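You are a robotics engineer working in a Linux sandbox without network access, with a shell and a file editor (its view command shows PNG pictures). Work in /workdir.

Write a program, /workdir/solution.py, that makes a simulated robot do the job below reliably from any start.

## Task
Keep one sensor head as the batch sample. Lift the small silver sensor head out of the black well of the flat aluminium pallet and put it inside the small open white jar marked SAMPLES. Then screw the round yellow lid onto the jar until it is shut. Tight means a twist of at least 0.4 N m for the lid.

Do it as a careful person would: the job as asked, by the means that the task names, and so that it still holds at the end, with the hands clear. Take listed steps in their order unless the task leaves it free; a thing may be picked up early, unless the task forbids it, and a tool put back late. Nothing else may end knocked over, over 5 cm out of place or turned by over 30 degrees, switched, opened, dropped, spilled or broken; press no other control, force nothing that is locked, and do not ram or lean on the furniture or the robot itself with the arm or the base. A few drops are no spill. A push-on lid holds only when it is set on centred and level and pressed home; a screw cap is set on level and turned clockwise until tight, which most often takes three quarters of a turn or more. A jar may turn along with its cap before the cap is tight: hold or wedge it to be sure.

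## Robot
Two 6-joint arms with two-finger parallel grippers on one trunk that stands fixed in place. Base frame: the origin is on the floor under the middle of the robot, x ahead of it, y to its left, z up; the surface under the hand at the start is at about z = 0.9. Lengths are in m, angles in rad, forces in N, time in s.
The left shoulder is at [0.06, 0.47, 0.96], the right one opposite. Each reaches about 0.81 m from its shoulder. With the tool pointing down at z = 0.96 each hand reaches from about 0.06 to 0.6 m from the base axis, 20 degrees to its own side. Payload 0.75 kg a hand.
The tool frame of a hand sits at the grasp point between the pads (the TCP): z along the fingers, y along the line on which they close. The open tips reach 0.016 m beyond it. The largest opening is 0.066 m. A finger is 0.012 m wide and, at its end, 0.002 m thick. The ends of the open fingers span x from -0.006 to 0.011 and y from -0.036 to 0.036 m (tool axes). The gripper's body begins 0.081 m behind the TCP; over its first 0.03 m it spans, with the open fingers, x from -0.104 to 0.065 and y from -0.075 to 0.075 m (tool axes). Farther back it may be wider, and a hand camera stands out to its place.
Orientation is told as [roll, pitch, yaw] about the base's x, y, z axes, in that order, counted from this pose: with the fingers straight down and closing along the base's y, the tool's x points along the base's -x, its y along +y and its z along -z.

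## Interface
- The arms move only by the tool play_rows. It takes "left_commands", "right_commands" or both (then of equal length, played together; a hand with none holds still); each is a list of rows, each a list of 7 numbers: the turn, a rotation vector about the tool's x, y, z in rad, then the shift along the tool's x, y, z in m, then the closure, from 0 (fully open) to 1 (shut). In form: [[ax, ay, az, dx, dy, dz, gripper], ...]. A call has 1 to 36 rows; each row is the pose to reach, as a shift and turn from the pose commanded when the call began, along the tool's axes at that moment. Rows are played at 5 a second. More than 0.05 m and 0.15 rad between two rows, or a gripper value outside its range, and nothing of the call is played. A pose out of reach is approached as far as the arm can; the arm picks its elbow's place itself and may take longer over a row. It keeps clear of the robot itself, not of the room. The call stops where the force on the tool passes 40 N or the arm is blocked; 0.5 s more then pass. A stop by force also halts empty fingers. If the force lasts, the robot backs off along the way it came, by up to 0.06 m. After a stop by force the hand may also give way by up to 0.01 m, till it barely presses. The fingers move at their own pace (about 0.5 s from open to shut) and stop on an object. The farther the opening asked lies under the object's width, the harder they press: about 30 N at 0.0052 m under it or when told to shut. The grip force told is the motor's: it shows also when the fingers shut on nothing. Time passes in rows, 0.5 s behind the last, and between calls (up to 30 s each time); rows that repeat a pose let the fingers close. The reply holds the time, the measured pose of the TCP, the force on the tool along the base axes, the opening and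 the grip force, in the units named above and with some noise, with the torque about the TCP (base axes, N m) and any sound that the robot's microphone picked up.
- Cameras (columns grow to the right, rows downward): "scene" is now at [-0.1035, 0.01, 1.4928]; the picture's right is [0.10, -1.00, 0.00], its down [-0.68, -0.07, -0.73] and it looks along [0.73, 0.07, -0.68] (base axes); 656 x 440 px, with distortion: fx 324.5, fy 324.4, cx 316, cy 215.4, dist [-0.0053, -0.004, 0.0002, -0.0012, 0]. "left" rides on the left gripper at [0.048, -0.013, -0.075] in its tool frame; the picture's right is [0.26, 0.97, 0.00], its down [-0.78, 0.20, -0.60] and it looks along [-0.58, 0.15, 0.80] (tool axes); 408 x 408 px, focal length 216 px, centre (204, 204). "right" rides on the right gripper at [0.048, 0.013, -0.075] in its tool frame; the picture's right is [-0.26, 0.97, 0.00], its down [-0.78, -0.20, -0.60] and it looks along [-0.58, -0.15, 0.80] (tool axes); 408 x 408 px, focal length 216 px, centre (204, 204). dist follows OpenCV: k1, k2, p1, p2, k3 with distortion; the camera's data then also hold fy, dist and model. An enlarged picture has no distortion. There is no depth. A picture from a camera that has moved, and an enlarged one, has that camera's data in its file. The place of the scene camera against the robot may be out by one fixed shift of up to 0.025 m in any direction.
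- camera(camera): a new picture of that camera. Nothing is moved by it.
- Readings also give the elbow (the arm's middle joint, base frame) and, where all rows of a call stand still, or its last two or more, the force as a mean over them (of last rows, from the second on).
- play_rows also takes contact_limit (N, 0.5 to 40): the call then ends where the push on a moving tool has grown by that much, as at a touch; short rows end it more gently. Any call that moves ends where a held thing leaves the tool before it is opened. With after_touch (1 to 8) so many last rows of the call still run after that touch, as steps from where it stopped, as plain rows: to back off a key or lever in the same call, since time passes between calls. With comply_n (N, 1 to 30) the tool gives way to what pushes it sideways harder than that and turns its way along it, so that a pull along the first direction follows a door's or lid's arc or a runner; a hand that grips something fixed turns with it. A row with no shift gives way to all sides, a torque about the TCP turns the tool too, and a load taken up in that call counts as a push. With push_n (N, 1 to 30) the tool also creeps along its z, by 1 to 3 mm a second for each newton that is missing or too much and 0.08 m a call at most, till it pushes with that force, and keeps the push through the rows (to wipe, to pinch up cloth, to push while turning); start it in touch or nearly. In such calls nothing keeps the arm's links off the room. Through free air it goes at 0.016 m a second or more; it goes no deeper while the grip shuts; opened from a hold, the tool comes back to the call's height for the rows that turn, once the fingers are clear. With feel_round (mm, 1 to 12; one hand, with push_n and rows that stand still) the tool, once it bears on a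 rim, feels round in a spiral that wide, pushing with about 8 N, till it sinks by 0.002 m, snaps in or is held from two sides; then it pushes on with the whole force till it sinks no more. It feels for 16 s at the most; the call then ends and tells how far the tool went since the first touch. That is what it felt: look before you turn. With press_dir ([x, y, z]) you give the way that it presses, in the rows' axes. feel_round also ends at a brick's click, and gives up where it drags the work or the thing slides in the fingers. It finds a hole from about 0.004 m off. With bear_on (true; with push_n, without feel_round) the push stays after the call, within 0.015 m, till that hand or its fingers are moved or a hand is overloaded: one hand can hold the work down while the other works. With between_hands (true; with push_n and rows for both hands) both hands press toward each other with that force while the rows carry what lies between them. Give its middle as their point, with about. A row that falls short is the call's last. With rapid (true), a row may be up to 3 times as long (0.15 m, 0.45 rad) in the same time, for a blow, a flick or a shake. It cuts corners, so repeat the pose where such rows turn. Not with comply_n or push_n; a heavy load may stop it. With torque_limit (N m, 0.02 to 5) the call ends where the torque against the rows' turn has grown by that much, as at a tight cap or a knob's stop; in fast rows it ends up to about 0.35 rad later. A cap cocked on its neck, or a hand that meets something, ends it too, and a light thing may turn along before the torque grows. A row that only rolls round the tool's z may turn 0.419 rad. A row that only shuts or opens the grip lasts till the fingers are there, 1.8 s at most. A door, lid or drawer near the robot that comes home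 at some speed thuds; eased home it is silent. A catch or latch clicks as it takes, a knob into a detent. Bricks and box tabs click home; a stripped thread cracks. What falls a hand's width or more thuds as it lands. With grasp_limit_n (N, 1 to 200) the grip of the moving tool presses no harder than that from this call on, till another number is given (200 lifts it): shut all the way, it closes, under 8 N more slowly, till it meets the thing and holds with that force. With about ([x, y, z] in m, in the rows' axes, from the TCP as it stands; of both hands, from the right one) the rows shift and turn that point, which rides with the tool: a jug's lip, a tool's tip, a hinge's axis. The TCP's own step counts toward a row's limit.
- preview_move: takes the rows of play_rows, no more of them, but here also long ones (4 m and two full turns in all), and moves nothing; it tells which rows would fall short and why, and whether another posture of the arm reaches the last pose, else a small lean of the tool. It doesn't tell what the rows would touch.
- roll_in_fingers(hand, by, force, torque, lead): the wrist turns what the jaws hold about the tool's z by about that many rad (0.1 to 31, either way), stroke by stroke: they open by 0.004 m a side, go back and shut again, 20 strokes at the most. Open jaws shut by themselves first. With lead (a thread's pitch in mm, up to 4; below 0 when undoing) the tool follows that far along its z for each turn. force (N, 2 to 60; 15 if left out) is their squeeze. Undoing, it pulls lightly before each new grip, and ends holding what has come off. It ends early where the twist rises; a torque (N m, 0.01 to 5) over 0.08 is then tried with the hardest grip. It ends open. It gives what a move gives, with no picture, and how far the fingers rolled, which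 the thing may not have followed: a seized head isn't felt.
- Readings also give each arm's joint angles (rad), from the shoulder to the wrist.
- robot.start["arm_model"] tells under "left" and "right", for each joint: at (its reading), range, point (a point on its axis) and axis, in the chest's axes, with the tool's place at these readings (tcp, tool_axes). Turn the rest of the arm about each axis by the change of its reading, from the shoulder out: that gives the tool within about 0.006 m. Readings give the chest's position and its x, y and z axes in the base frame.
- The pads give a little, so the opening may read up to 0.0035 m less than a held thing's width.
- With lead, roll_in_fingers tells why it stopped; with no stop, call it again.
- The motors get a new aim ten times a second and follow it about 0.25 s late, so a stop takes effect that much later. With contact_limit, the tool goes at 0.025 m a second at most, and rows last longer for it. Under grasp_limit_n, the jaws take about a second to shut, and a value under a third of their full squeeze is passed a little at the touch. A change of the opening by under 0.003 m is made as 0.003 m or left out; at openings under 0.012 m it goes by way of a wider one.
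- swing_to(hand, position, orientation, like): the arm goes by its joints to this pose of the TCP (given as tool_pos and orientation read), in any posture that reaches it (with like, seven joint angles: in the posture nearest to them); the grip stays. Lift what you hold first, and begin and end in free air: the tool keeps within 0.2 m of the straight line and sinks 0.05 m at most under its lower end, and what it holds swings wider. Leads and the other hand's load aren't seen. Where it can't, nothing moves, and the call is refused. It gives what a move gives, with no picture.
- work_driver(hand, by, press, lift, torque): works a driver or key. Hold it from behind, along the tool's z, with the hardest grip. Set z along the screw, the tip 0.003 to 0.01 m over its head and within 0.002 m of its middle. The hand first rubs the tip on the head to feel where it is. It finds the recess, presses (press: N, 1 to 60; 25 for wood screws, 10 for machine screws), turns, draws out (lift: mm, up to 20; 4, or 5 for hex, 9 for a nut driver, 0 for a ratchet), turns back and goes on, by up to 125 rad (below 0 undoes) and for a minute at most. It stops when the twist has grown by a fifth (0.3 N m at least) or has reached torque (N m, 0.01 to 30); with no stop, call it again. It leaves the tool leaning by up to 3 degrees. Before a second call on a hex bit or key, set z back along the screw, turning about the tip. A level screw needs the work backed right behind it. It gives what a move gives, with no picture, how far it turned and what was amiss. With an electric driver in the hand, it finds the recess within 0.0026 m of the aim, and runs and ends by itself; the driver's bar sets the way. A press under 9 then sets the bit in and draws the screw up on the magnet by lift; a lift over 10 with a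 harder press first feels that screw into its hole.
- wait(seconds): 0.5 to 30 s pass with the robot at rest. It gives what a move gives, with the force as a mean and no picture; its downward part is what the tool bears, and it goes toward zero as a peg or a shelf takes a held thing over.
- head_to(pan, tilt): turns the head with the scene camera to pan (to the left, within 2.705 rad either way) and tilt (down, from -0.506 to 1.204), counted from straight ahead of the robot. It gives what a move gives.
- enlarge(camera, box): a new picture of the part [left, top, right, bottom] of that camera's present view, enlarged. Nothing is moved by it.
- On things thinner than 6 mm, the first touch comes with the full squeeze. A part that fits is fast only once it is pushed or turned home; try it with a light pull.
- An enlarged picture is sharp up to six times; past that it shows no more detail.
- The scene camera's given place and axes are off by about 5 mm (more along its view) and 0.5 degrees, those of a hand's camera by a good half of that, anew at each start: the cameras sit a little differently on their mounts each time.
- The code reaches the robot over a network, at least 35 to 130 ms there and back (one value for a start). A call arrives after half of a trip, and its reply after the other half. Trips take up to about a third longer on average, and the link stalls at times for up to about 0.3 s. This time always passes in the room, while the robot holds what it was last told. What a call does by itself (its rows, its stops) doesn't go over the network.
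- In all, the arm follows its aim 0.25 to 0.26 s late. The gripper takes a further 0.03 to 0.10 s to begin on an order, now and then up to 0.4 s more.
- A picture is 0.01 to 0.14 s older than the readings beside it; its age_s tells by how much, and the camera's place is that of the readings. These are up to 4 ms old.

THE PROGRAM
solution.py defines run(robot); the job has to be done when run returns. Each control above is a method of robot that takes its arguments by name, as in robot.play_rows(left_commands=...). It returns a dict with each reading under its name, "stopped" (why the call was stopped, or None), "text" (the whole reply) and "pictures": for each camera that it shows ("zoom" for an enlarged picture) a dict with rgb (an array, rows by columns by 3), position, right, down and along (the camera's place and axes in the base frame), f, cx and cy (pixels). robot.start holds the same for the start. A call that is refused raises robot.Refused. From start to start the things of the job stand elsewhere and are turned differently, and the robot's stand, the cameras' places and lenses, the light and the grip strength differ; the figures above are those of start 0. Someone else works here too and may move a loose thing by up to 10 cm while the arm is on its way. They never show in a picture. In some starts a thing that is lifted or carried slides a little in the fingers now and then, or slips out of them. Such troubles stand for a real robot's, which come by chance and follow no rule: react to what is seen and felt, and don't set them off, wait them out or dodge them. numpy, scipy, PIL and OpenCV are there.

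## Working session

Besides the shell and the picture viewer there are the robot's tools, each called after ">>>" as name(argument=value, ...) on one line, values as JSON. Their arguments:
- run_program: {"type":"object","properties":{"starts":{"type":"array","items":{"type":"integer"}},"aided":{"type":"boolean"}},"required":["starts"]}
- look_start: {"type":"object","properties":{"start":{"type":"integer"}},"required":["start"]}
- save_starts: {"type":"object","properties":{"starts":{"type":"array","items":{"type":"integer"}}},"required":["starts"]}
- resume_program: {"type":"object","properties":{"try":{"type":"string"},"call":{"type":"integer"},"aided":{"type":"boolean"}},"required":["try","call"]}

Start 0 reads:
t: 0.0
left_tool_pos: [0.3091, 0.1742, 1.1342]
left_orientation: [0.009, 0.007, 0.0]
left_force: [0.4, -0.6, 0.1]
left_moment: [-0.01, 0.04, 0.03]
left_width: 0.066
left_grasp_force: 0.1
left_joint angles: [0.871, 0.141, 0.0, 1.14, 0.0, 1.871, 0.869]
left_elbow: [0.1251, 0.3919, 1.249]
right_tool_pos: [0.283, -0.0665, 1.133]
right_orientation: [-0.012, 0.007, 0.0]
right_force: [0.3, -0.3, 0.1]
right_moment: [0.05, -0.01, 0.01]
right_width: 0.066
right_grasp_force: 0.0
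right_joint angles: [1.066, 0.511, 0.0, 0.572, 0.0, 2.072, 1.065]
right_elbow: [0.156, -0.2959, 1.1919]
chest position: [-0.0001, 0.0002, 0.9599]
chest axes: [[1.0, -0.0002, 0.0], [0.0002, 1.0, 0.0], [0.0, 0.0, 1.0]]
head pan, tilt: [0.096, 0.747]
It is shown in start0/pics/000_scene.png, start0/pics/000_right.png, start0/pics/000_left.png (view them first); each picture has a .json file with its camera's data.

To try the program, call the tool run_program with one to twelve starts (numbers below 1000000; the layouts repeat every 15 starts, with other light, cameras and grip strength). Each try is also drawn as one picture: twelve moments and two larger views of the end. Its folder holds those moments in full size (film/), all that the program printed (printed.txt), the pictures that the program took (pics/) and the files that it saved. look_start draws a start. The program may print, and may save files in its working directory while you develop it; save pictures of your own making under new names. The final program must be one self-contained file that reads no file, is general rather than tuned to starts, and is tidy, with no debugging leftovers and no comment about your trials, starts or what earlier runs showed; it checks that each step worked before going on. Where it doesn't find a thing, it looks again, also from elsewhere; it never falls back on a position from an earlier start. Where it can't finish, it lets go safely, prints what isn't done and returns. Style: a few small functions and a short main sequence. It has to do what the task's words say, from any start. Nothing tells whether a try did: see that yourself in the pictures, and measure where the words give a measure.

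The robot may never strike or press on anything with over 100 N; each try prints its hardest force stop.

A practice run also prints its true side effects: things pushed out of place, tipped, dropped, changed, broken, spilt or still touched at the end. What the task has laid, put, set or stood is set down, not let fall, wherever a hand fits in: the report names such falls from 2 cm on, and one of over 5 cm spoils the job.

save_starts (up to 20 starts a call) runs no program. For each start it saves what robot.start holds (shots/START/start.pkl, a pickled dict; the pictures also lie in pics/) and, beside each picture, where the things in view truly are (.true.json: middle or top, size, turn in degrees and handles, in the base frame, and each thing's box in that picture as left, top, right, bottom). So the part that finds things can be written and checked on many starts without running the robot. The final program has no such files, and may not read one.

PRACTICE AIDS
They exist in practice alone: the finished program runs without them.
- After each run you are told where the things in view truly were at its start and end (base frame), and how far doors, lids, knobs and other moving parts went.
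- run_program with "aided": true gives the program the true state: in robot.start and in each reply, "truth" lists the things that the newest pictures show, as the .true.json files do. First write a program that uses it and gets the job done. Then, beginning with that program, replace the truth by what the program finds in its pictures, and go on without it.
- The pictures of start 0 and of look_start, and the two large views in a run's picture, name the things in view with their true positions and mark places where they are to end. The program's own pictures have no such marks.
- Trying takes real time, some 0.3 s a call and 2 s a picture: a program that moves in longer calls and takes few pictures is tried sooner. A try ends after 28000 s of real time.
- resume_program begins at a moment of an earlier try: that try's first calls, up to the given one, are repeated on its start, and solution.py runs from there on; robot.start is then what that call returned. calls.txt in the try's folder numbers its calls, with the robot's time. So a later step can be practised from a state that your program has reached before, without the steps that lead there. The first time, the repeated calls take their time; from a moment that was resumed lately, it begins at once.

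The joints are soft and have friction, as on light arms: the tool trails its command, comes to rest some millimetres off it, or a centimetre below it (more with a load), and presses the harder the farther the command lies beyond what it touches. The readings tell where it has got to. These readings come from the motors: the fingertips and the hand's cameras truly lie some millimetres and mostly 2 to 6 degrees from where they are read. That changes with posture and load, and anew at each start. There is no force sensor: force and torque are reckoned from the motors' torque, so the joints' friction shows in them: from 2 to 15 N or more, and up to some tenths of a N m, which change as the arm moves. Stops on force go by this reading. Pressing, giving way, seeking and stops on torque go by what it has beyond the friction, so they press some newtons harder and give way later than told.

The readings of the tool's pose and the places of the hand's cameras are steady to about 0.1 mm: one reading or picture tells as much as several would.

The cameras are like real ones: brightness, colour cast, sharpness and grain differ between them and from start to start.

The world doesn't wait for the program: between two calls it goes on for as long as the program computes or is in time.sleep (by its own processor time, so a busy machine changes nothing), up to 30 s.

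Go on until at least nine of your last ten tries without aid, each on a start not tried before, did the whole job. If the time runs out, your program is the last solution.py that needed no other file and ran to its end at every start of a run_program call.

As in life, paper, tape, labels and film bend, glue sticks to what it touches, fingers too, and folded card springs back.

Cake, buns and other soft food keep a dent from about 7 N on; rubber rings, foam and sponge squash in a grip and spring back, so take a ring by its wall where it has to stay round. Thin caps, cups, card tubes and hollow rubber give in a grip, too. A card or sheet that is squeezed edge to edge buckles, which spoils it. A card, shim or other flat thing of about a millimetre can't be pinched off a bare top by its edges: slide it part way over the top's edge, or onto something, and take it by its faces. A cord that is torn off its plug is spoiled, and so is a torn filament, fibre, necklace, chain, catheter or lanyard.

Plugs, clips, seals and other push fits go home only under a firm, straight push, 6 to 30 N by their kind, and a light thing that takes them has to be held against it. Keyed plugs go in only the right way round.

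```bash
cd /workdir; ls -laR . | head -50; cat start0/pics/*.json; nproc; free -g; python3 -c "import numpy, scipy, cv2, PIL, sys; print(sys.version, numpy.__version__, scipy.__version__, cv2.__version__)"
```

```text
.:
total 16
drwxr-xr-x  4 agent agent 4096 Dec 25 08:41 .
drwxr-xr-x 22 root  root  4096 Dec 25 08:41 ..
drwxr-xr-x  2 agent agent 4096 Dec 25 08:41 pics
drwxr-xr-x  3 agent agent 4096 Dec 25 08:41 start0

./pics:
total 8
drwxr-xr-x 2 agent agent 4096 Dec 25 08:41 .
drwxr-xr-x 4 agent agent 4096 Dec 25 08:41 ..

./start0:
total 12
drwxr-xr-x 3 agent agent 4096 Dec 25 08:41 .
drwxr-xr-x 4 agent agent 4096 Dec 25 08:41 ..
drwxr-xr-x 2 agent agent 4096 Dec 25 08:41 pics

./start0/pics:
total 1036
drwxr-xr-x 2 agent agent   4096 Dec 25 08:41 .
drwxr-xr-x 3 agent agent   4096 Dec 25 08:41 ..
-rw-r--r-- 1 agent agent    197 Jan  1  1970 000_left.json
-rw-r--r-- 1 agent agent 278798 Jan  1  1970 000_left.png
-rw-r--r-- 1 agent agent    200 Jan  1  1970 000_right.json
-rw-r--r-- 1 agent agent 282040 Jan  1  1970 000_right.png
-rw-r--r-- 1 agent agent    275 Jan  1  1970 000_scene.json
-rw-r--r-- 1 agent agent 473429 Jan  1  1970 000_scene.png
{"position": [0.2615, 0.1604, 1.2097], "right": [-0.2539, 0.9672, 0.0107], "down": [0.7789, 0.198, 0.5951], "along": [0.5735, 0.1595, -0.8036], "f": 216.1, "cx": 204.0, "cy": 204.0, "age_s": 0.114}{"position": [0.2352, -0.0522, 1.208], "right": [0.2567, 0.9664, -0.0124], "down": [0.7784, -0.1992, 0.5954], "along": [0.5729, -0.1625, -0.8033], "f": 216.1, "cx": 204.0, "cy": 204.0, "age_s": 0.097}{"position": [-0.1035, 0.01, 1.4928], "right": [0.096, -0.9954, 0.0], "down": [-0.6766, -0.0653, -0.7335], "along": [0.7301, 0.0704, -0.6797], "f": 324.5, "cx": 316.0, "cy": 215.4, "fy": 324.4, "dist": [-0.0053, -0.004, 0.0002, -0.0012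, 0], "model": "radial", "age_s": 0.103}2
               total        used        free      shared  buff/cache   available
Mem:               3           0           3           0           0           3
Swap:              0           0           0
3.13.15 (main, Aug  5 2026, 12:25:43) [GCC 15.3.0] 2.3.5 1.16.1 4.12.0
```

View /workdir/start0/pics/000_scene.png

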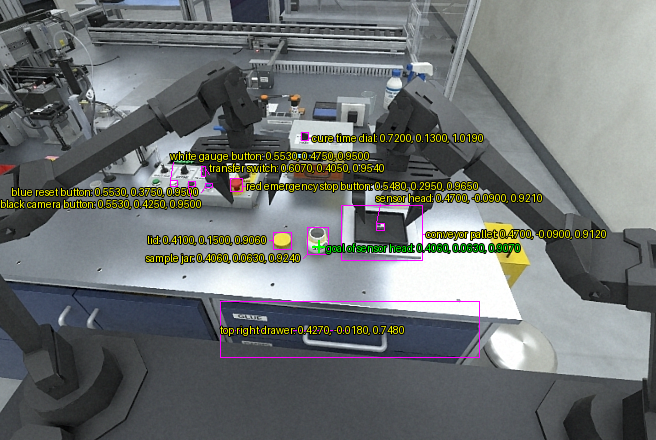

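View /workdir/start0/pics/000_right.png

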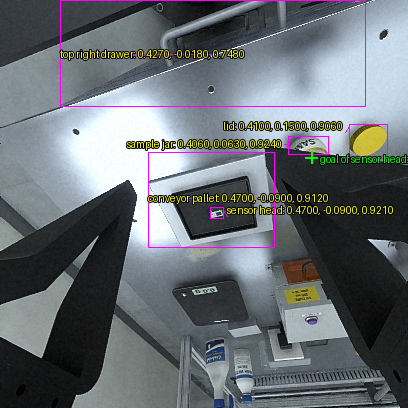

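View /workdir/start0/pics/000_left.png

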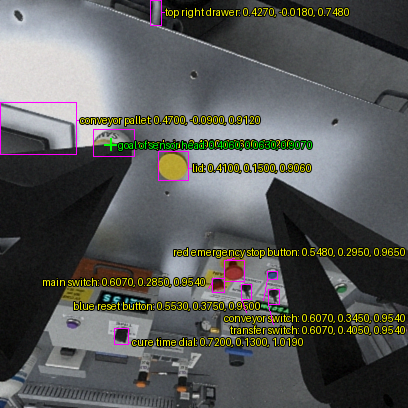

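>>> save_starts(starts=[0,1,2,3,4,5,6,7,8,9,10,11,12,13,14])

```text
shots/0: start.pkl, pics/000_scene.true.json, pics/000_right.true.json, pics/000_left.true.json
shots/1: start.pkl, pics/000_scene.true.json, pics/000_right.true.json, pics/000_left.true.json
shots/2: start.pkl, pics/000_scene.true.json, pics/000_right.true.json, pics/000_left.true.json
shots/3: start.pkl, pics/000_scene.true.json, pics/000_right.true.json, pics/000_left.true.json
shots/4: start.pkl, pics/000_scene.true.json, pics/000_right.true.json, pics/000_left.true.json
shots/5: start.pkl, pics/000_scene.true.json, pics/000_right.true.json, pics/000_left.true.json
shots/6: start.pkl, pics/000_scene.true.json, pics/000_right.true.json, pics/000_left.true.json
shots/7: start.pkl, pics/000_scene.true.json, pics/000_right.true.json, pics/000_left.true.json
shots/8: start.pkl, pics/000_scene.true.json, pics/000_right.true.json, pics/000_left.true.json
shots/9: start.pkl, pics/000_scene.true.json, pics/000_right.true.json, pics/000_left.true.json
shots/10: start.pkl, pics/000_scene.true.json, pics/000_right.true.json, pics/000_left.true.json
shots/11: start.pkl, pics/000_scene.true.json, pics/000_right.true.json, pics/000_left.true.json
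shots/12: start.pkl, pics/000_scene.true.json, pics/000_right.true.json, pics/000_left.true.json
shots/13: start.pkl, pics/000_scene.true.json, pics/000_right.true.json, pics/000_left.true.json
shots/14: start.pkl, pics/000_scene.true.json, pics/000_right.true.json, pics/000_left.true.json
```

```bash
cd /workdir; ls shots/0/pics; cat shots/0/pics/000_scene.true.json; echo; python3 -c "
import pickle
d=pickle.load(open('shots/0/start.pkl','rb'))
for k,v in d.items():
    if k=='pictures':
        for c,p in v.items(): print(c,{a:(b.shape if a=='rgb' else b) for a,b in p.items()})
    else: print(k,repr(v))
"
```

```text
000_left.json
000_left.png
000_left.true.json
000_right.json
000_right.png
000_right.true.json
000_scene.json
000_scene.png
000_scene.true.json
{"time_s": 0.0, "things": [{"name": "sensor head", "centre": [0.47, -0.09, 0.921], "size": [0.021, 0.013, 0.01], "yaw": -90.0, "tilt": 0, "foot_top_z": [0.916, 0.926], "box": [376, 223, 384, 230]}, {"name": "sample jar", "centre": [0.406, 0.063, 0.924], "size": [0.052, 0.052, 0.048], "yaw": -39.0, "tilt": 0, "foot_top_z": [0.9, 0.948], "box": [307, 227, 328, 254]}, {"name": "lid", "centre": [0.41, 0.15, 0.906], "size": [0.044, 0.044, 0.012], "yaw": -90.0, "tilt": 0, "foot_top_z": [0.9, 0.912], "box": [273, 232, 291, 249]}, {"name": "conveyor pallet", "centre": [0.47, -0.09, 0.912], "size": [0.19, 0.165, 0.024], "yaw": -90.0, "tilt": 0, "foot_top_z": [0.9, 0.924], "box": [341, 205, 422, 260]}, {"name": "red emergency stop button", "centre": [0.548, 0.295, 0.965], "handles": [[0.548, 0.295, 0.97]], "moves": "slides", "axis": [0.0, 0.0, -1.0], "now": 0.0, "shut_open": [0.0, 0.006], "box": [230, 178, 242, 191]}, {"name": "main switch", "centre": [0.607, 0.285, 0.954], "handles": [[0.607, 0.285, 0.959]], "moves": "turns",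 "axis": [0.0, 0.0, -1.0], "pivot": [0.607, 0.285, 0.945], "now": 90.0, "shut_open": [0.0, 90.0]}, {"name": "blue reset button", "centre": [0.553, 0.375, 0.95], "handles": [[0.553, 0.375, 0.954]], "moves": "slides", "axis": [0.0, 0.0, -1.0], "now": -0.0, "shut_open": [0.0, 0.003], "box": [205, 183, 212, 187]}, {"name": "conveyor switch", "centre": [0.607, 0.345, 0.954], "handles": [[0.607, 0.345, 0.959]], "moves": "turns", "axis": [0.0, 0.0, -1.0], "pivot": [0.607, 0.345, 0.945], "now": 0.0, "shut_open": [0.0, 70.0]}, {"name": "black camera button", "centre": [0.553, 0.425, 0.95], "handles": [[0.553, 0.425, 0.954]], "moves": "slides", "axis": [0.0, 0.0, -1.0], "now": -0.0, "shut_open": [0.0, 0.003], "box": [188, 181, 195, 186]}, {"name": "top right drawer", "centre": [0.427, -0.018, 0.748], "handles": [[0.216, -0.018, 0.786]], "moves": "slides", "axis": [-1.0, 0.0, 0.0], "now": 0.0, "shut_open": [0.0, 0.36], "box": [220, 301, 479, 357]}, {"name": "transfer switch", "centre": [0.607, 0.405, 0.954], "handles": [[0.607, 0.405, 0.959]], "moves": "turns", "axis": [0.0, 0.0, -1.0], "pivot": [0.607, 0.405, 0.945], "now": 0.0, "shut_open": [0.0, 70.0], "box": [201, 166, 205, 176]}, {"name": "cure time dial", "centre": [0.72, 0.13, 1.019], "handles": [[0.72, 0.13, 1.024]], "moves": "turns", "axis": [0.0, 0.0, -1.0], "pivot": [0.72, 0.13, 1.01], "now": 0.0, "shut_open": [0.0, 110.0], "box": [301, 132, 308, 140]}, {"name": "white gauge button", "centre": [0.553, 0.475, 0.95], "handles": [[0.553, 0.475, 0.954]], "moves": "slides", "axis": [0.0, 0.0, -1.0], "now": -0.0, "shut_open": [0.0, 0.003], "box": [170, 180, 177, 186]}]}
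stopped None
text 't: 0.0\nleft_tool_pos: [0.3091, 0.1742, 1.1342]\nleft_orientation: [0.009, 0.007, 0.0]\nleft_force: [0.4, -0.6, 0.1]\nleft_moment: [-0.01, 0.04, 0.03]\nleft_width: 0.066\nleft_grasp_force: 0.1\nleft_joint angles: [0.871, 0.141, 0.0, 1.14, 0.0, 1.871, 0.869]\nleft_elbow: [0.1251, 0.3919, 1.249]\nright_tool_pos: [0.283, -0.0665, 1.133]\nright_orientation: [-0.012, 0.007, 0.0]\nright_force: [0.3, -0.3, 0.1]\nright_moment: [0.05, -0.01, 0.01]\nright_width: 0.066\nright_grasp_force: 0.0\nright_joint angles: [1.066, 0.511, 0.0, 0.572, 0.0, 2.072, 1.065]\nright_elbow: [0.156, -0.2959, 1.1919]\nchest position: [-0.0001, 0.0002, 0.9599]\nchest axes: [[1.0, -0.0002, 0.0], [0.0002, 1.0, 0.0], [0.0, 0.0, 1.0]]\nhead pan, tilt: [0.096, 0.747]'
t 0.0
left_tool_pos [0.3091, 0.1742, 1.1342]
left_orientation [0.009, 0.007, 0.0]
left_force [0.4, -0.6, 0.1]
left_moment [-0.01, 0.04, 0.03]
left_width 0.066
left_grasp_force 0.1
left_joint angles [0.871, 0.141, 0.0, 1.14, 0.0, 1.871, 0.869]
left_elbow [0.1251, 0.3919, 1.249]
right_tool_pos [0.283, -0.0665, 1.133]
right_orientation [-0.012, 0.007, 0.0]
right_force [0.3, -0.3, 0.1]
right_moment [0.05, -0.01, 0.01]
right_width 0.066
right_grasp_force 0.0
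right_joint angles [1.066, 0.511, 0.0, 0.572, 0.0, 2.072, 1.065]
right_elbow [0.156, -0.2959, 1.1919]
chest position [-0.0001, 0.0002, 0.9599]
chest axes [[1.0, -0.0002, 0.0], [0.0002, 1.0, 0.0], [0.0, 0.0, 1.0]]
head pan, tilt [0.096, 0.747]
scene {'position': array([-0.1035,  0.01  ,  1.4928]), 'right': array([ 0.096 , -0.9954,  0.    ]), 'down': array([-0.6766, -0.0653, -0.7335]), 'along': array([ 0.7301,  0.0704, -0.6797]), 'f': 324.5, 'cx': 316.0, 'cy': 215.4, 'fy': 324.4, 'dist': array([-0.0053, -0.004 ,  0.0002, -0.0012,  0.    ]), 'model': 'radial', 'age_s': 0.103, 'rgb': (440, 656, 3)}
right {'position': array([ 0.2352, -0.0522,  1.208 ]), 'right': array([ 0.2567,  0.9664, -0.0124]), 'down': array([ 0.7784, -0.1992,  0.5954]), 'along': array([ 0.5729, -0.1625, -0.8033]), 'f': 216.1, 'cx': 204.0, 'cy': 204.0, 'age_s': 0.097, 'rgb': (408, 408, 3)}
left {'position': array([0.2615, 0.1604, 1.2097]), 'right': array([-0.2539,  0.9672,  0.0107]), 'down': array([0.7789, 0.198 , 0.5951]), 'along': array([ 0.5735,  0.1595, -0.8036]), 'f': 216.1, 'cx': 204.0, 'cy': 204.0, 'age_s': 0.114, 'rgb': (408, 408, 3)}
arm_model {'left': {'at': [0.87092, 0.14172, 0.0, 1.1404, -0.00035, 1.87099, 0.86952], 'range': [[-3.05433, 3.05433], [-1.81514, 1.22173], [0.0, 0.0], [0.03491, 3.10669], [-3.05433, 3.05433], [-1.8326, 2.19911], [-3.05433, 3.05433]], 'point': [[0.06, 0.47, -0.048], [0.06, 0.47, 0.0], [0.06, 0.47, 0.0], [0.1253, 0.3925, 0.2886], [0.2487, 0.2458, 0.3455], [0.3105, 0.1725, 0.374], [0.3097, 0.1734, 0.2692]], 'axis': [[0.0, 0.0, -1.0], [0.765, 0.6441, 0.0], [0.0, 0.0, 0.0], [0.765, 0.6441, 0.0], [-0.6174, 0.7333, -0.2847], [0.7649, 0.6441, 0.0003], [0.0071, -0.009, 0.9999]], 'slides': [False, False, False, False, False, False, False], 'tcp': [0.3091, 0.1743, 0.1743], 'tool_axes':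 [[-1.0, 0.0006, 0.0063], [0.0007, 1.0, 0.009], [-0.0063, 0.009, -0.9999]]}, 'right': {'at': [1.06587, 0.51173, 0.0, 0.57194, 0.00035, 2.07223, 1.06448], 'range': [[-3.05433, 3.05433], [-1.81514, 1.22173], [0.0, 0.0], [0.03491, 3.10669], [-3.05433, 3.05433], [-1.8326, 2.19911], [-3.05433, 3.05433]], 'point': [[0.06, -0.47, -0.0481], [0.06, -0.47, 0.0], [0.06, -0.47, 0.0], [0.1562, -0.296, 0.2324], [0.2416, -0.1413, 0.3261], [0.2844, -0.064, 0.3729], [0.2836, -0.0653, 0.2681]], 'axis': [[0.0, 0.0, 1.0], [-0.8753, 0.4837, 0.0], [0.0, 0.0, 0.0], [-0.8753, 0.4837, 0.0], [0.4274, 0.7734, 0.4682], [-0.8753, 0.4836, 0.0002], [-0.0071, -0.0124, -0.9999]], 'slides': [False, False, False, False, False, False, False], 'tcp': [0.283, -0.0664, 0.1731], 'tool_axes': [[-1.0, -0.0008, 0.0063], [-0.0008, 0.9999, -0.0124], [-0.0063, -0.0124, -0.9999]]}}
```

```bash
cd /workdir; python3 -c "
import pickle, json
import numpy as np
from PIL import Image
for s in range(15):
    d=pickle.load(open(f'shots/{s}/start.pkl','rb'))
    th={}
    for c in ['scene','left','right']:
        for t in json.load(open(f'shots/{s}/pics/000_{c}.true.json'))['things']:
            th[t['name']]=t
    print(s, 'L',d['left_tool_pos'],'R',d['right_tool_pos'],d['head pan, tilt'], d['pictures']['scene']['position'], d['chest position'])
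    for n in ['sensor head','sample jar','lid','conveyor pallet']:
        if n in th: print('   ',n,th[n]['centre'],th[n]['size'],th[n]['yaw'])
    print('   others',[ (n,t['centre']) for n,t in th.items() if n not in ['sensor head','sample jar','lid','conveyor pallet'] and 'size' in t], [ (t['centre']) for n,t in th.items() if 'emergency' in n or 'dial' in n])
ims=[pickle.load(open(f'shots/{s}/start.pkl','rb'))['pictures']['scene']['rgb'] for s in range(15)]
ims.append(ims[0]*0)
for k in range(4):
    g=np.vstack([np.hstack(ims[4*k+i*2:4*k+i*2+2]) for i in range(2)])
    Image.fromarray(g).save(f'pics/sheet{k}.png')
"
```

```text
0 L [0.3091, 0.1742, 1.1342] R [0.283, -0.0665, 1.133] [0.096, 0.747] [-0.1035  0.01    1.4928] [-0.0001, 0.0002, 0.9599]
    sensor head [0.47, -0.09, 0.921] [0.021, 0.013, 0.01] -90.0
    sample jar [0.406, 0.063, 0.924] [0.052, 0.052, 0.048] -39.0
    lid [0.41, 0.15, 0.906] [0.044, 0.044, 0.012] -90.0
    conveyor pallet [0.47, -0.09, 0.912] [0.19, 0.165, 0.024] -90.0
   others [] [[0.548, 0.295, 0.965], [0.72, 0.13, 1.019]]
1 L [0.2721, 0.101, 1.1345] R [0.2547, -0.655, 1.1273] [0.176, 0.682] [-0.1009  0.0189  1.4995] [-0.0001, 0.0001, 0.96]
    sensor head [0.47, -0.14, 0.921] [0.021, 0.013, 0.01] -90.0
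    sample jar [0.379, 0.007, 0.924] [0.052, 0.052, 0.048] 18.0
    lid [0.41, 0.1, 0.906] [0.044, 0.044, 0.012] -90.0
    conveyor pallet [0.47, -0.14, 0.912] [0.19, 0.165, 0.024] -90.0
   others [] [[0.548, 0.245, 0.965]]
2 L [0.3059, 0.2863, 1.1649] R [0.3005, -0.4699, 1.158] [-0.188, 0.829] [-0.1103 -0.0184  1.4845] [0.0001, 0.0, 0.9601]
    sensor head [0.47, -0.04, 0.921] [0.021, 0.013, 0.01] -90.0
    sample jar [0.321, 0.133, 0.924] [0.052, 0.052, 0.048] -148.0
    lid [0.41, 0.2, 0.906] [0.044, 0.044, 0.012] -90.0
    conveyor pallet [0.47, -0.04, 0.912] [0.19, 0.165, 0.024] -90.0
   others [] [[0.548, 0.345, 0.965], [0.607, 0.515, 0.954]]
3 L [0.2579, 0.1334, 1.1348] R [0.2785, -0.6261, 1.1249] [0.326, 0.963] [-0.1234  0.0283  1.4719] [0.0, -0.0, 0.9599]
    sensor head [0.47, -0.09, 0.921] [0.021, 0.013, 0.01] -90.0
    sample jar [0.433, 0.075, 0.924] [0.052, 0.052, 0.048] 91.0
    lid [0.41, 0.15, 0.906] [0.044, 0.044, 0.012] -90.0
    conveyor pallet [0.47, -0.09, 0.912] [0.19, 0.165, 0.024] -90.0
   others [] [[0.548, 0.295, 0.965]]
4 L [0.3065, 0.178, 1.1346] R [0.2726, -0.1001, 1.1337] [0.152, 0.864] [-0.112   0.0145  1.4811] [-0.0001, -0.0001, 0.9601]
    sensor head [0.52, -0.14, 0.921] [0.021, 0.013, 0.01] -90.0
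    sample jar [0.389, 0.06, 0.924] [0.052, 0.052, 0.048] -154.0
    lid [0.46, 0.1, 0.906] [0.044, 0.044, 0.012] -90.0
    conveyor pallet [0.52, -0.14, 0.912] [0.19, 0.165, 0.024] -90.0
   others [] [[0.598, 0.245, 0.965]]
5 L [0.2788, 0.219, 1.1349] R [0.2796, -0.0785, 1.1334] [0.175, 0.958] [-0.1197  0.0154  1.4725] [-0.0001, 0.0001, 0.9598]
    sensor head [0.47, -0.09, 0.921] [0.021, 0.013, 0.01] -90.0
    sample jar [0.334, 0.095, 0.924] [0.052, 0.052, 0.048] -176.0
    lid [0.41, 0.15, 0.906] [0.044, 0.044, 0.012] -90.0
    conveyor pallet [0.47, -0.09, 0.912] [0.19, 0.165, 0.024] -90.0
   others [] [[0.548, 0.295, 0.965], [0.607, 0.465, 0.954]]
6 L [0.2831, 0.0665, 1.1338] R [0.2939, -0.198, 1.1351] [-0.412, 0.859] [-0.1188 -0.0386  1.4816] [-0.0001, 0.0001, 0.9601]
    sensor head [0.47, -0.19, 0.921] [0.021, 0.013, 0.01] -90.0
    sample jar [0.322, -0.095, 0.924] [0.052, 0.052, 0.048] 30.0
    lid [0.41, 0.05, 0.906] [0.044, 0.044, 0.012] -90.0
    conveyor pallet [0.47, -0.19, 0.912] [0.19, 0.165, 0.024] -90.0
   others [] [[0.548, 0.195, 0.965], [0.72, 0.03, 1.019]]
7 L [0.2577, 0.1341, 1.1345] R [0.2773, -0.0859, 1.1336] [0.337, 0.895] [-0.1186  0.031   1.4782] [0.0002, -0.0002, 0.96]
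    sensor head [0.47, -0.09, 0.921] [0.021, 0.013, 0.01] -90.0
    sample jar [0.329, 0.076, 0.924] [0.052, 0.052, 0.048] 95.0
    lid [0.41, 0.15, 0.906] [0.044, 0.044, 0.012] -90.0
    conveyor pallet [0.47, -0.09, 0.912] [0.19, 0.165, 0.024] -90.0
   others [] [[0.548, 0.295, 0.965]]
8 L [0.2691, 0.1083, 1.1341] R [0.2731, -0.098, 1.1341] [-0.11, 0.867] [-0.1119 -0.0105  1.4807] [-0.0001, -0.0001, 0.9601]
    sensor head [0.47, -0.14, 0.921] [0.021, 0.013, 0.01] -90.0
    sample jar [0.317, 0.001, 0.924] [0.052, 0.052, 0.048] 21.0
    lid [0.41, 0.1, 0.906] [0.044, 0.044, 0.012] -90.0
    conveyor pallet [0.47, -0.14, 0.912] [0.19, 0.165, 0.024] -90.0
   others [] [[0.548, 0.245, 0.965]]
9 L [0.2847, 0.0599, 1.1369] R [0.2589, -0.1314, 1.1569] [-0.159, 0.995] [-0.1226 -0.0135  1.4692] [0.0001, 0.0, 0.96]
    sensor head [0.47, -0.19, 0.921] [0.021, 0.013, 0.01] -90.0
    sample jar [0.317, -0.012, 0.924] [0.052, 0.052, 0.048] -71.0
    lid [0.41, 0.05, 0.906] [0.044, 0.044, 0.012] -90.0
    conveyor pallet [0.47, -0.19, 0.912] [0.19, 0.165, 0.024] -90.0
   others [] [[0.548, 0.195, 0.965]]
10 L [0.3078, 0.1758, 1.1355] R [0.2773, -0.6281, 1.1266] [-0.056, 0.876] [-0.1121 -0.0053  1.4799] [-0.0001, 0.0001, 0.9601]
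    sensor head [0.52, -0.09, 0.921] [0.021, 0.013, 0.01] -90.0
    sample jar [0.408, 0.067, 0.924] [0.052, 0.052, 0.048] -173.0
    lid [0.46, 0.15, 0.906] [0.044, 0.044, 0.012] -90.0
    conveyor pallet [0.52, -0.09, 0.912] [0.19, 0.165, 0.024] -90.0
   others [] [[0.598, 0.295, 0.965]]
11 L [0.2603, 0.1289, 1.1598] R [0.2769, -0.0874, 1.1347] [0.12, 0.911] [-0.1152  0.0111  1.4767] [0.0001, 0.0001, 0.96]
    sensor head [0.47, -0.09, 0.921] [0.021, 0.013, 0.01] -90.0
    sample jar [0.354, 0.079, 0.924] [0.052, 0.052, 0.048] -126.0
    lid [0.41, 0.15, 0.906] [0.044, 0.044, 0.012] -90.0
    conveyor pallet [0.47, -0.09, 0.912] [0.19, 0.165, 0.024] -90.0
   others [] [[0.548, 0.295, 0.965]]
12 L [0.3082, 0.2827, 1.1357] R [0.3005, -0.4701, 1.158] [0.302, 0.686] [-0.1043  0.032   1.4992] [-0.0001, 0.0, 0.9599]
    sensor head [0.47, -0.04, 0.921] [0.021, 0.013, 0.01] -90.0
    sample jar [0.317, 0.106, 0.924] [0.052, 0.052, 0.048] -80.0
    lid [0.41, 0.2, 0.906] [0.044, 0.044, 0.012] -90.0
    conveyor pallet [0.47, -0.04, 0.912] [0.19, 0.165, 0.024] -90.0
   others [] [[0.548, 0.345, 0.965], [0.607, 0.515, 0.954], [0.72, 0.18, 1.019]]
13 L [0.2731, 0.0986, 1.134] R [0.269, -0.1088, 1.1343] [0.126, 0.827] [-0.1092  0.0124  1.4847] [-0.0001, 0.0001, 0.9601]
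    sensor head [0.47, -0.14, 0.921] [0.021, 0.013, 0.01] -90.0
    sample jar [0.335, -0.028, 0.924] [0.052, 0.052, 0.048] 22.0
    lid [0.41, 0.1, 0.906] [0.044, 0.044, 0.012] -90.0
    conveyor pallet [0.47, -0.14, 0.912] [0.19, 0.165, 0.024] -90.0
   others [] [[0.548, 0.245, 0.965]]
14 L [0.3221, 0.268, 1.1352] R [0.3008, -0.4702, 1.1581] [0.073, 0.941] [-0.1172  0.0066  1.474 ] [-0.0001, -0.0001, 0.9601]
    sensor head [0.47, -0.09, 0.921] [0.021, 0.013, 0.01] -90.0
    sample jar [0.334, 0.128, 0.924] [0.052, 0.052, 0.048] -108.0
    lid [0.41, 0.15, 0.906] [0.044, 0.044, 0.012] -90.0
    conveyor pallet [0.47, -0.09, 0.912] [0.19, 0.165, 0.024] -90.0
   others [] [[0.548, 0.295, 0.965], [0.607, 0.465, 0.954], [0.72, 0.13, 1.019]]
```

View /workdir/pics/sheet0.png

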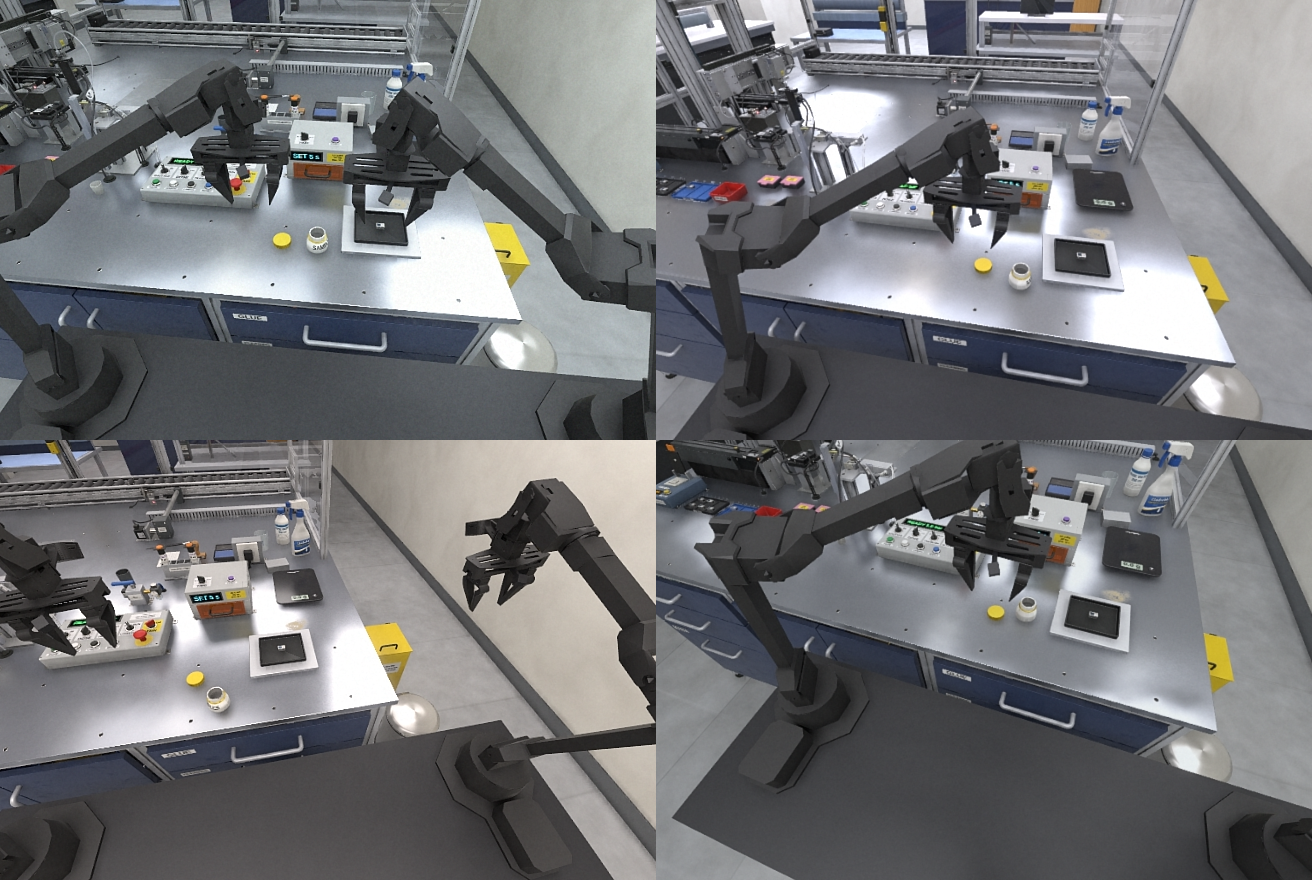

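View /workdir/pics/sheet1.png

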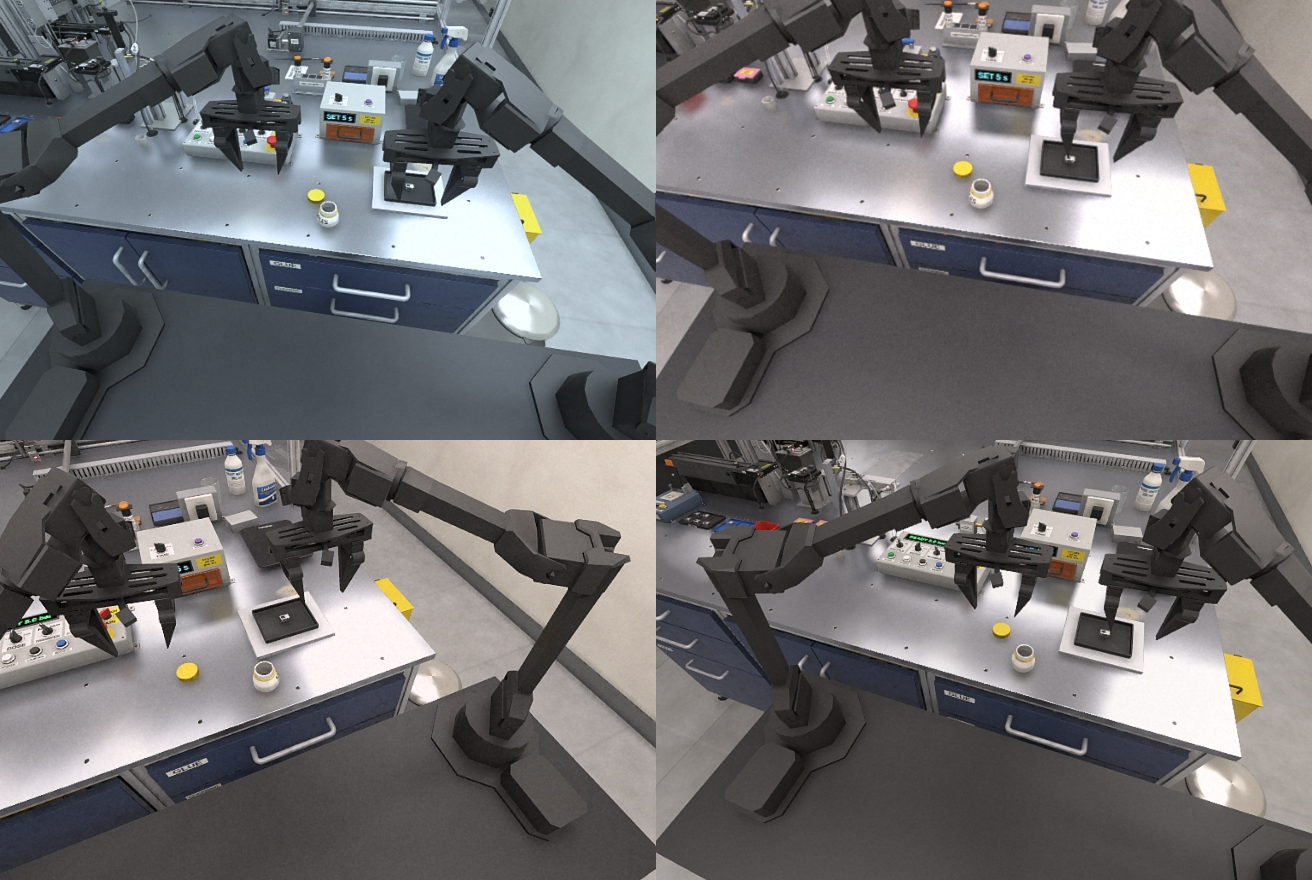

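View /workdir/pics/sheet2.png

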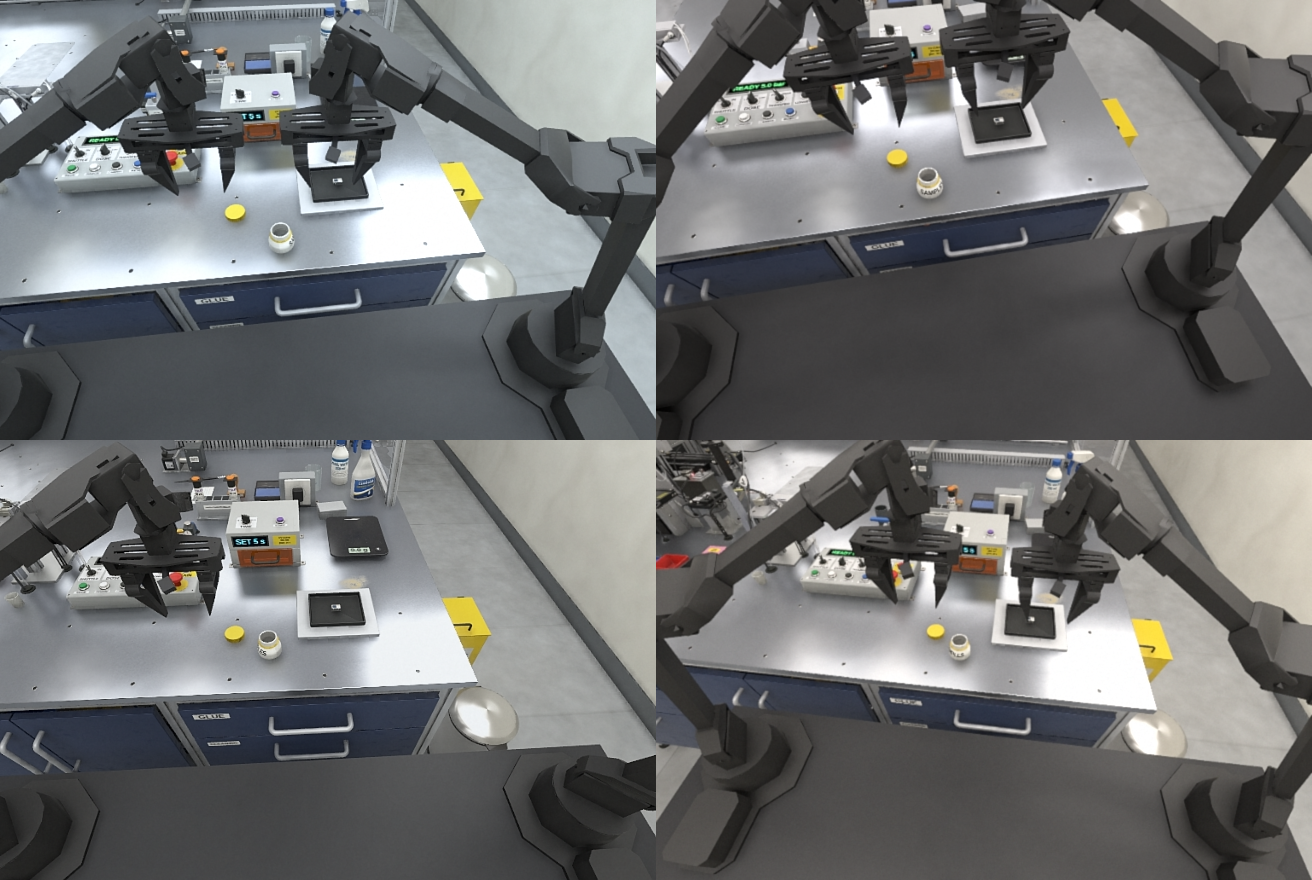

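```bash
mkdir -p /workdir/dev; cd /workdir; cat > dev/base.py <<'EOF'
import numpy as np, pickle, os, time
from scipy.spatial.transform import Rotation as Rot
R0 = np.diag([-1.0, 1.0, -1.0])
np.set_printoptions(precision=4, suppress=True, linewidth=160)
def pose(r, h):
    return np.array(r[h+'_tool_pos']), Rot.from_euler('xyz', r[h+'_orientation']).as_matrix() @ R0
def euler(R):
    return Rot.from_matrix(R @ R0).as_euler('xyz')
def project(pic, p):
    d = np.asarray(p) - pic['position']
    z = d @ pic['along']
    return np.array([pic['cx'] + pic['f'] * (d @ pic['right']) / z, pic['cy'] + pic['f'] * (d @ pic['down']) / z])
def rows_to(p, R, p1, R1, grip, step=0.03, turn=0.12, hold=0):
    d = R.T @ (p1 - p); w = Rot.from_matrix(R.T @ R1).as_rotvec()
    n = int(max(1, np.ceil(np.linalg.norm(d) / step), np.ceil(np.linalg.norm(w) / turn)))
    rows = [[*(w * k / n), *(d * k / n), grip] for k in range(1, n + 1)]
    return [[float(v) for v in r] for r in rows + rows[-1:] * hold]
EOF
cat dev/base.py > solution.py; cat >> solution.py <<'EOF'
def run(robot):
    print(os.getcwd(), os.listdir('.'), os.path.exists('/workdir/dev/base.py'))
    r = robot.start
    sc = r['pictures']['scene']
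    for p, w in [((0.408,0.105,0.92), 54), ((0.47,-0.09,0.92), 54)]:
        u, v = project(sc, p)
        z = robot.enlarge(camera='scene', box=[int(u-w), int(v-w*2/3), int(u+w), int(v+w*2/3)])
        print(z['text']); print({k:(v if k!='rgb' else v.shape) for k,v in z['pictures']['zoom'].items()})
    p, R = pose(r, 'left')
    r = robot.play_rows(left_commands=rows_to(p, R, np.array([0.406,0.063,1.0]), R0, 0, hold=2))
    print(r['text']); print(list(r.keys()), list(r['pictures'].keys()))
    z = robot.camera(camera='left'); print(z['text'], list(z.keys()))
    z = robot.enlarge(camera='left', box=[100,50,300,250])
    print({k:(v if k!='rgb' else v.shape) for k,v in z['pictures']['zoom'].items()})
    u, v = project(sc, (0.406,0.063,1.04))
    z = robot.enlarge(camera='scene', box=[int(u-90), int(v-60), int(u+90), int(v+60)])
    p, R = pose(r, 'left')
    r = robot.play_rows(left_commands=rows_to(p, R, p, Rot.from_euler('z', 1.57).as_matrix() @ R, 0.8, hold=2))
    print(r['text'])
    z = robot.enlarge(camera='scene', box=[int(u-90), int(v-60), int(u+90), int(v+60)])
    z = robot.camera(camera='left')
    r = robot.preview_move(right_commands=rows_to(*pose(r,'right'), np.array([0.5,0.0,0.93]), R0, 0, step=0.1))
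    print(r['text'], list(r.keys()))
EOF
```

```text
(no output)
```

>>> run_program(starts=[10])

```text
start 10: the program ran to its end; ended at 7 s after 10 calls; force stops 0; side effects: none; picture: runs/002_start10/film.png
truly, at the start (base frame, m): sensor head middle [0.52, -0.09, 0.921], turned -90.0 degrees; sample jar middle [0.408, 0.067, 0.924], turned -173.0 degrees; lid middle [0.46, 0.15, 0.906], turned -90.0 degrees; red emergency stop button middle [0.598, 0.295, 0.965], slid to 0.0 (shut 0.0, open 0.006); conveyor pallet middle [0.52, -0.09, 0.912], turned -90.0 degrees; blue reset button middle [0.603, 0.375, 0.95], slid to -0.0 (shut 0.0, open 0.003); main switch middle [0.657, 0.285, 0.954], turned to 90.0 degrees (shut 0.0, open 90.0); conveyor switch middle [0.657, 0.345, 0.954], turned to 0.0 degrees (shut 0.0, open 70.0)
truly, at the end (base frame, m): sensor head middle [0.52, -0.09, 0.921], turned -90.0 degrees; sample jar middle [0.408, 0.067, 0.924], turned -173.0 degrees; lid middle [0.46, 0.15, 0.906], turned -90.0 degrees; conveyor pallet middle [0.52, -0.09, 0.912], turned -90.0 degrees; top right drawer middle [0.477, -0.018, 0.748], slid to 0.0 (shut 0.0, open 0.36); curing drawer middle [0.76, 0.085, 0.927], slid to 0.0 (shut 0.0, open 0.115); purple start button middle [0.77, 0.04, 1.015], slid to -0.0 (shut 0.0, open 0.003); conveyor switch middle [0.657, 0.345, 0.954], turned to 0.0 degrees (shut 0.0, open 70.0); black camera button middle [0.603, 0.425, 0.95], slid to -0.0 (shut 0.0, open 0.003); middle right drawer middle [0.47, -0.018, 0.583], slid to 0.0 (shut 0.0, open 0.36); transfer switch middle [0.657, 0.405, 0.954], turned to 0.0 degrees (shut 0.0, open 70.0)
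truly, parts that move: red emergency stop button slides from 0 (shut) to 6 (open) mm: 0 at the start, 0 to 0 on the way, 0 at the end; blue reset button slides from 0 (shut) to 3 (open) mm: -0 at the start, -0 to -0 on the way, -0 at the end; main switch turns from 0 (shut) to 90 (open) degrees: 90 at the start, 90 to 90 on the way, 90 at the end; conveyor switch turns from 0 (shut) to 70 (open) degrees: 0 at the start, 0 to 0 on the way, 0 at the end; top right drawer slides from 0 (shut) to 360 (open) mm: 0 at the start, 0 to 0 on the way, 0 at the end; curing drawer slides from 0 (shut) to 115 (open) mm: 0 at the start, 0 to 0 on the way, 0 at the end; purple start button slides from 0 (shut) to 3 (open) mm: -0 at the start, -0 to -0 on the way, -0 at the end; cure time dial turns from 0 (shut) to 110 (open) degrees: 0 at the start, 0 to 0 on the way, 0 at the end
 0.869]
left_elbow: [0.212, 0.2879, 1.1531]
right_tool_pos: [0.2772, -0.6284, 1.1268]
right_orientation: [0.014, 0.023, -0.002]
right_force: [-2.3, 1.8, -3.7]
right_mean force: [-3.0, 1.19, -3.22]
right_moment: [-0.1, -0.21, -0.01]
right_width: 0.0659
right_grasp_force: 0.0
right_joint angles: [-0.628, -0.26, 0.0, 1.625, -0.002, 1.803, -0.628]
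right_elbow: [0.044, -0.4579, 1.265]
left joints allow a turn about the tool's z of: [3.84, -2.094]
chest position: [-0.0001, 0.0001, 0.9601]
chest axes: [[1.0, 0.0, 0.0], [0.0, 1.0, 0.0], [0.0, 0.0, 1.0]]
head pan, tilt: [-0.056, 0.876]
['stopped', 'text', 't', 'left_tool_pos', 'left_orientation', 'left_force', 'left_mean force', 'left_moment', 'left_width', 'left_grasp_force', 'left_joint angles', 'left_elbow', 'right_tool_pos', 'right_orientation', 'right_force', 'right_mean force', 'right_moment', 'right_width', 'right_grasp_force', 'right_joint angles', 'right_elbow', "left joints allow a turn about the tool's z of", 'chest position', 'chest axes', 'head pan, tilt', 'pictures'] []
taken ['stopped', 'text', 'taken', 'pictures']
{'position': array([0.3543, 0.0491, 1.078 ]), 'right': array([-0.2517,  0.9679, -0.0025]), 'down': array([0.7759, 0.2033, 0.5971]), 'along': array([ 0.5784,  0.1483, -0.8021]), 'f': 440.8, 'cx': 212.2, 'cy': 314.2, 'age_s': 0.034, 'rgb': (408, 408, 3)}
t: 6.5
left_tool_pos: [0.4048, 0.0621, 1.004]
left_orientation: [0.002, -0.002, 1.56]
left_force: [-18.5, 20.3, -8.6]
left_mean force: [-18.77, 20.88, -9.06]
left_moment: [-0.37, -0.23, -0.01]
left_width: 0.0132
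left_grasp_force: 0.0
left_joint angles: [0.869, 0.703, 0.0, 0.688, 0.0, 1.752, 2.428]
left_elbow: [0.2149, 0.2868, 1.15]
right_tool_pos: [0.2773, -0.6284, 1.127]
right_orientation: [0.014, 0.023, -0.002]
right_force: [-1.4, 0.7, -2.8]
right_mean force: [-1.87, 0.85, -2.22]
right_moment: [-0.03, -0.15, 0.0]
right_width: 0.0659
right_grasp_force: 0.1
right_joint angles: [-0.628, -0.26, 0.0, 1.623, -0.003, 1.805, -0.628]
right_elbow: [0.044, -0.4579, 1.265]
left joints allow a turn about the tool's z of: [5.411, -0.524]
chest position: [-0.0001, 0.0001, 0.9601]
chest axes: [[1.0, 0.0, 0.0], [0.0, 1.0, 0.0], [0.0, 0.0, 1.0]]
head pan, tilt: [-0.056, 0.876]
right hand would fall short: row 7 (row 7: the arm is stretched; short by 0.08 m and 0.0 rad; no clear posture reaches the last pose from here; it does with the tool turned by [0.367, -0.367, 0.0] rad about the base axes) ['stopped', 'text', 'right hand would fall short', 'pictures']
```

```bash
cd /workdir; ls runs/002_start10 runs/002_start10/*/; cat runs/002_start10/calls.txt; head -30 runs/002_start10/printed.txt
```

```text
runs/002_start10:
calls.txt
film
film.png
pics
printed.txt
solution.py

runs/002_start10/film/:
00_0s.png
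01_0s.png
02_0s.png
03_6s.png
04_6s.png
05_6s.png
06_6s.png
07_6s.png
08_6s.png
09_7s.png
10_7s.png
11_7s.png

runs/002_start10/pics/:
000_left.json
000_left.png
000_right.json
000_right.png
000_scene.json
000_scene.png
001_zoom.json
001_zoom.png
002_zoom.json
002_zoom.png
004_left.json
004_left.png
005_zoom.json
005_zoom.png
006_zoom.json
006_zoom.png
009_zoom.json
009_zoom.png
010_left.json
010_left.png
1 0.1 s enlarge
2 0.1 s enlarge
3 2.5 s play_rows
4 2.6 s camera
5 2.6 s enlarge
6 2.7 s enlarge
7 6.5 s play_rows
8 6.5 s enlarge
9 6.6 s camera
10 6.7 s preview_move
/workdir/runs/002_start10 ['.link', 'solution.py', 'printed.txt', 'pics'] True
6.08 times; it has an f, cx and cy of its own
{'position': array([-0.1121, -0.0053,  1.4799]), 'right': array([-0.0565, -0.9984,  0.    ]), 'down': array([-0.7672,  0.0434, -0.64  ]), 'along': array([ 0.6389, -0.0361, -0.7684]), 'f': 2099.4, 'cx': 716.7, 'cy': 321.8, 'age_s': 0.041, 'rgb': (444, 656, 3)}
6.07 times; it has an f, cx and cy of its own
{'position': array([-0.1121, -0.0053,  1.4799]), 'right': array([-0.0564, -0.9984,  0.    ]), 'down': array([-0.7672,  0.0434, -0.64  ]), 'along': array([ 0.6389, -0.0361, -0.7684]), 'f': 2096.1, 'cx': 193.9, 'cy': 467.3, 'age_s': 0.044, 'rgb': (444, 656, 3)}
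t: 2.5
left_tool_pos: [0.4031, 0.0613, 1.0029]
left_orientation: [-0.002, -0.004, -0.004]
left_force: [-13.6, 14.6, -4.5]
left_mean force: [-15.13, 16.77, -6.6]
left_moment: [-0.03, -0.03, 0.03]
left_width: 0.0659
left_grasp_force: 0.0
left_joint angles: [0.873, 0.691, 0.0, 0.714, -0.002, 1.733, 0.869]
left_elbow: [0.212, 0.2879, 1.1531]
right_tool_pos: [0.2772, -0.6284, 1.1268]
right_orientation: [0.014, 0.023, -0.002]
right_force: [-2.3, 1.8, -3.7]
right_mean force: [-3.0, 1.19, -3.22]
right_moment: [-0.1, -0.21, -0.01]
right_width: 0.0659
right_grasp_force: 0.0
right_joint angles: [-0.628, -0.26, 0.0, 1.625, -0.002, 1.803, -0.628]
right_elbow: [0.044, -0.4579, 1.265]
left joints allow a turn about the tool's z of: [3.84, -2.094]
chest position: [-0.0001, 0.0001, 0.9601]
chest axes: [[1.0, 0.0, 0.0], [0.0, 1.0, 0.0], [0.0, 0.0, 1.0]]
head pan, tilt: [-0.056, 0.876]
['stopped', 'text', 't', 'left_tool_pos', 'left_orientation', 'left_force', 'left_mean force', 'left_moment', 'left_width', 'left_grasp_force', 'left_joint angles', 'left_elbow', 'right_tool_pos', 'right_orientation', 'right_force', 'right_mean force', 'right_moment', 'right_width', 'right_grasp_force', 'right_joint angles', 'right_elbow', "left joints allow a turn about the tool's z of", 'chest position', 'chest axes', 'head pan, tilt', 'pictures'] []
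taken ['stopped', 'text', 'taken', 'pictures']
```

```bash
cd /workdir; cat > dev/sheet.py <<'EOF'
import sys
from PIL import Image, ImageDraw
def sheet(files, out, cols=2, w=None):
    ims=[Image.open(f).convert('RGB') for f in files]
    if w: ims=[i.resize((w,int(i.height*w/i.width)), Image.LANCZOS) for i in ims]
    W=max(i.width for i in ims); H=max(i.height for i in ims)
    rows=(len(ims)+cols-1)//cols
    S=Image.new('RGB',(W*cols,H*rows))
    for k,i in enumerate(ims):
        ImageDraw.Draw(i).text((3,3),'/'.join(files[k].split('/')[-3::2]),fill=(255,0,255))
        S.paste(i,((k%cols)*W,(k//cols)*H))
    S.save(out)
if __name__=='__main__':
    cols=int(sys.argv[1]); w=int(sys.argv[2])
    sheet(sys.argv[3:],'/workdir/pics/s.png',cols,w or None)
EOF
cd runs/002_start10/pics; python3 /workdir/dev/sheet.py 2 0 001_zoom.png 002_zoom.png 006_zoom.png 009_zoom.png; cp /workdir/pics/s.png /workdir/pics/s1.png;  python3 /workdir/dev/sheet.py 3 0 004_left.png 005_zoom.png 010_left.png
```

```text
(no output)
```

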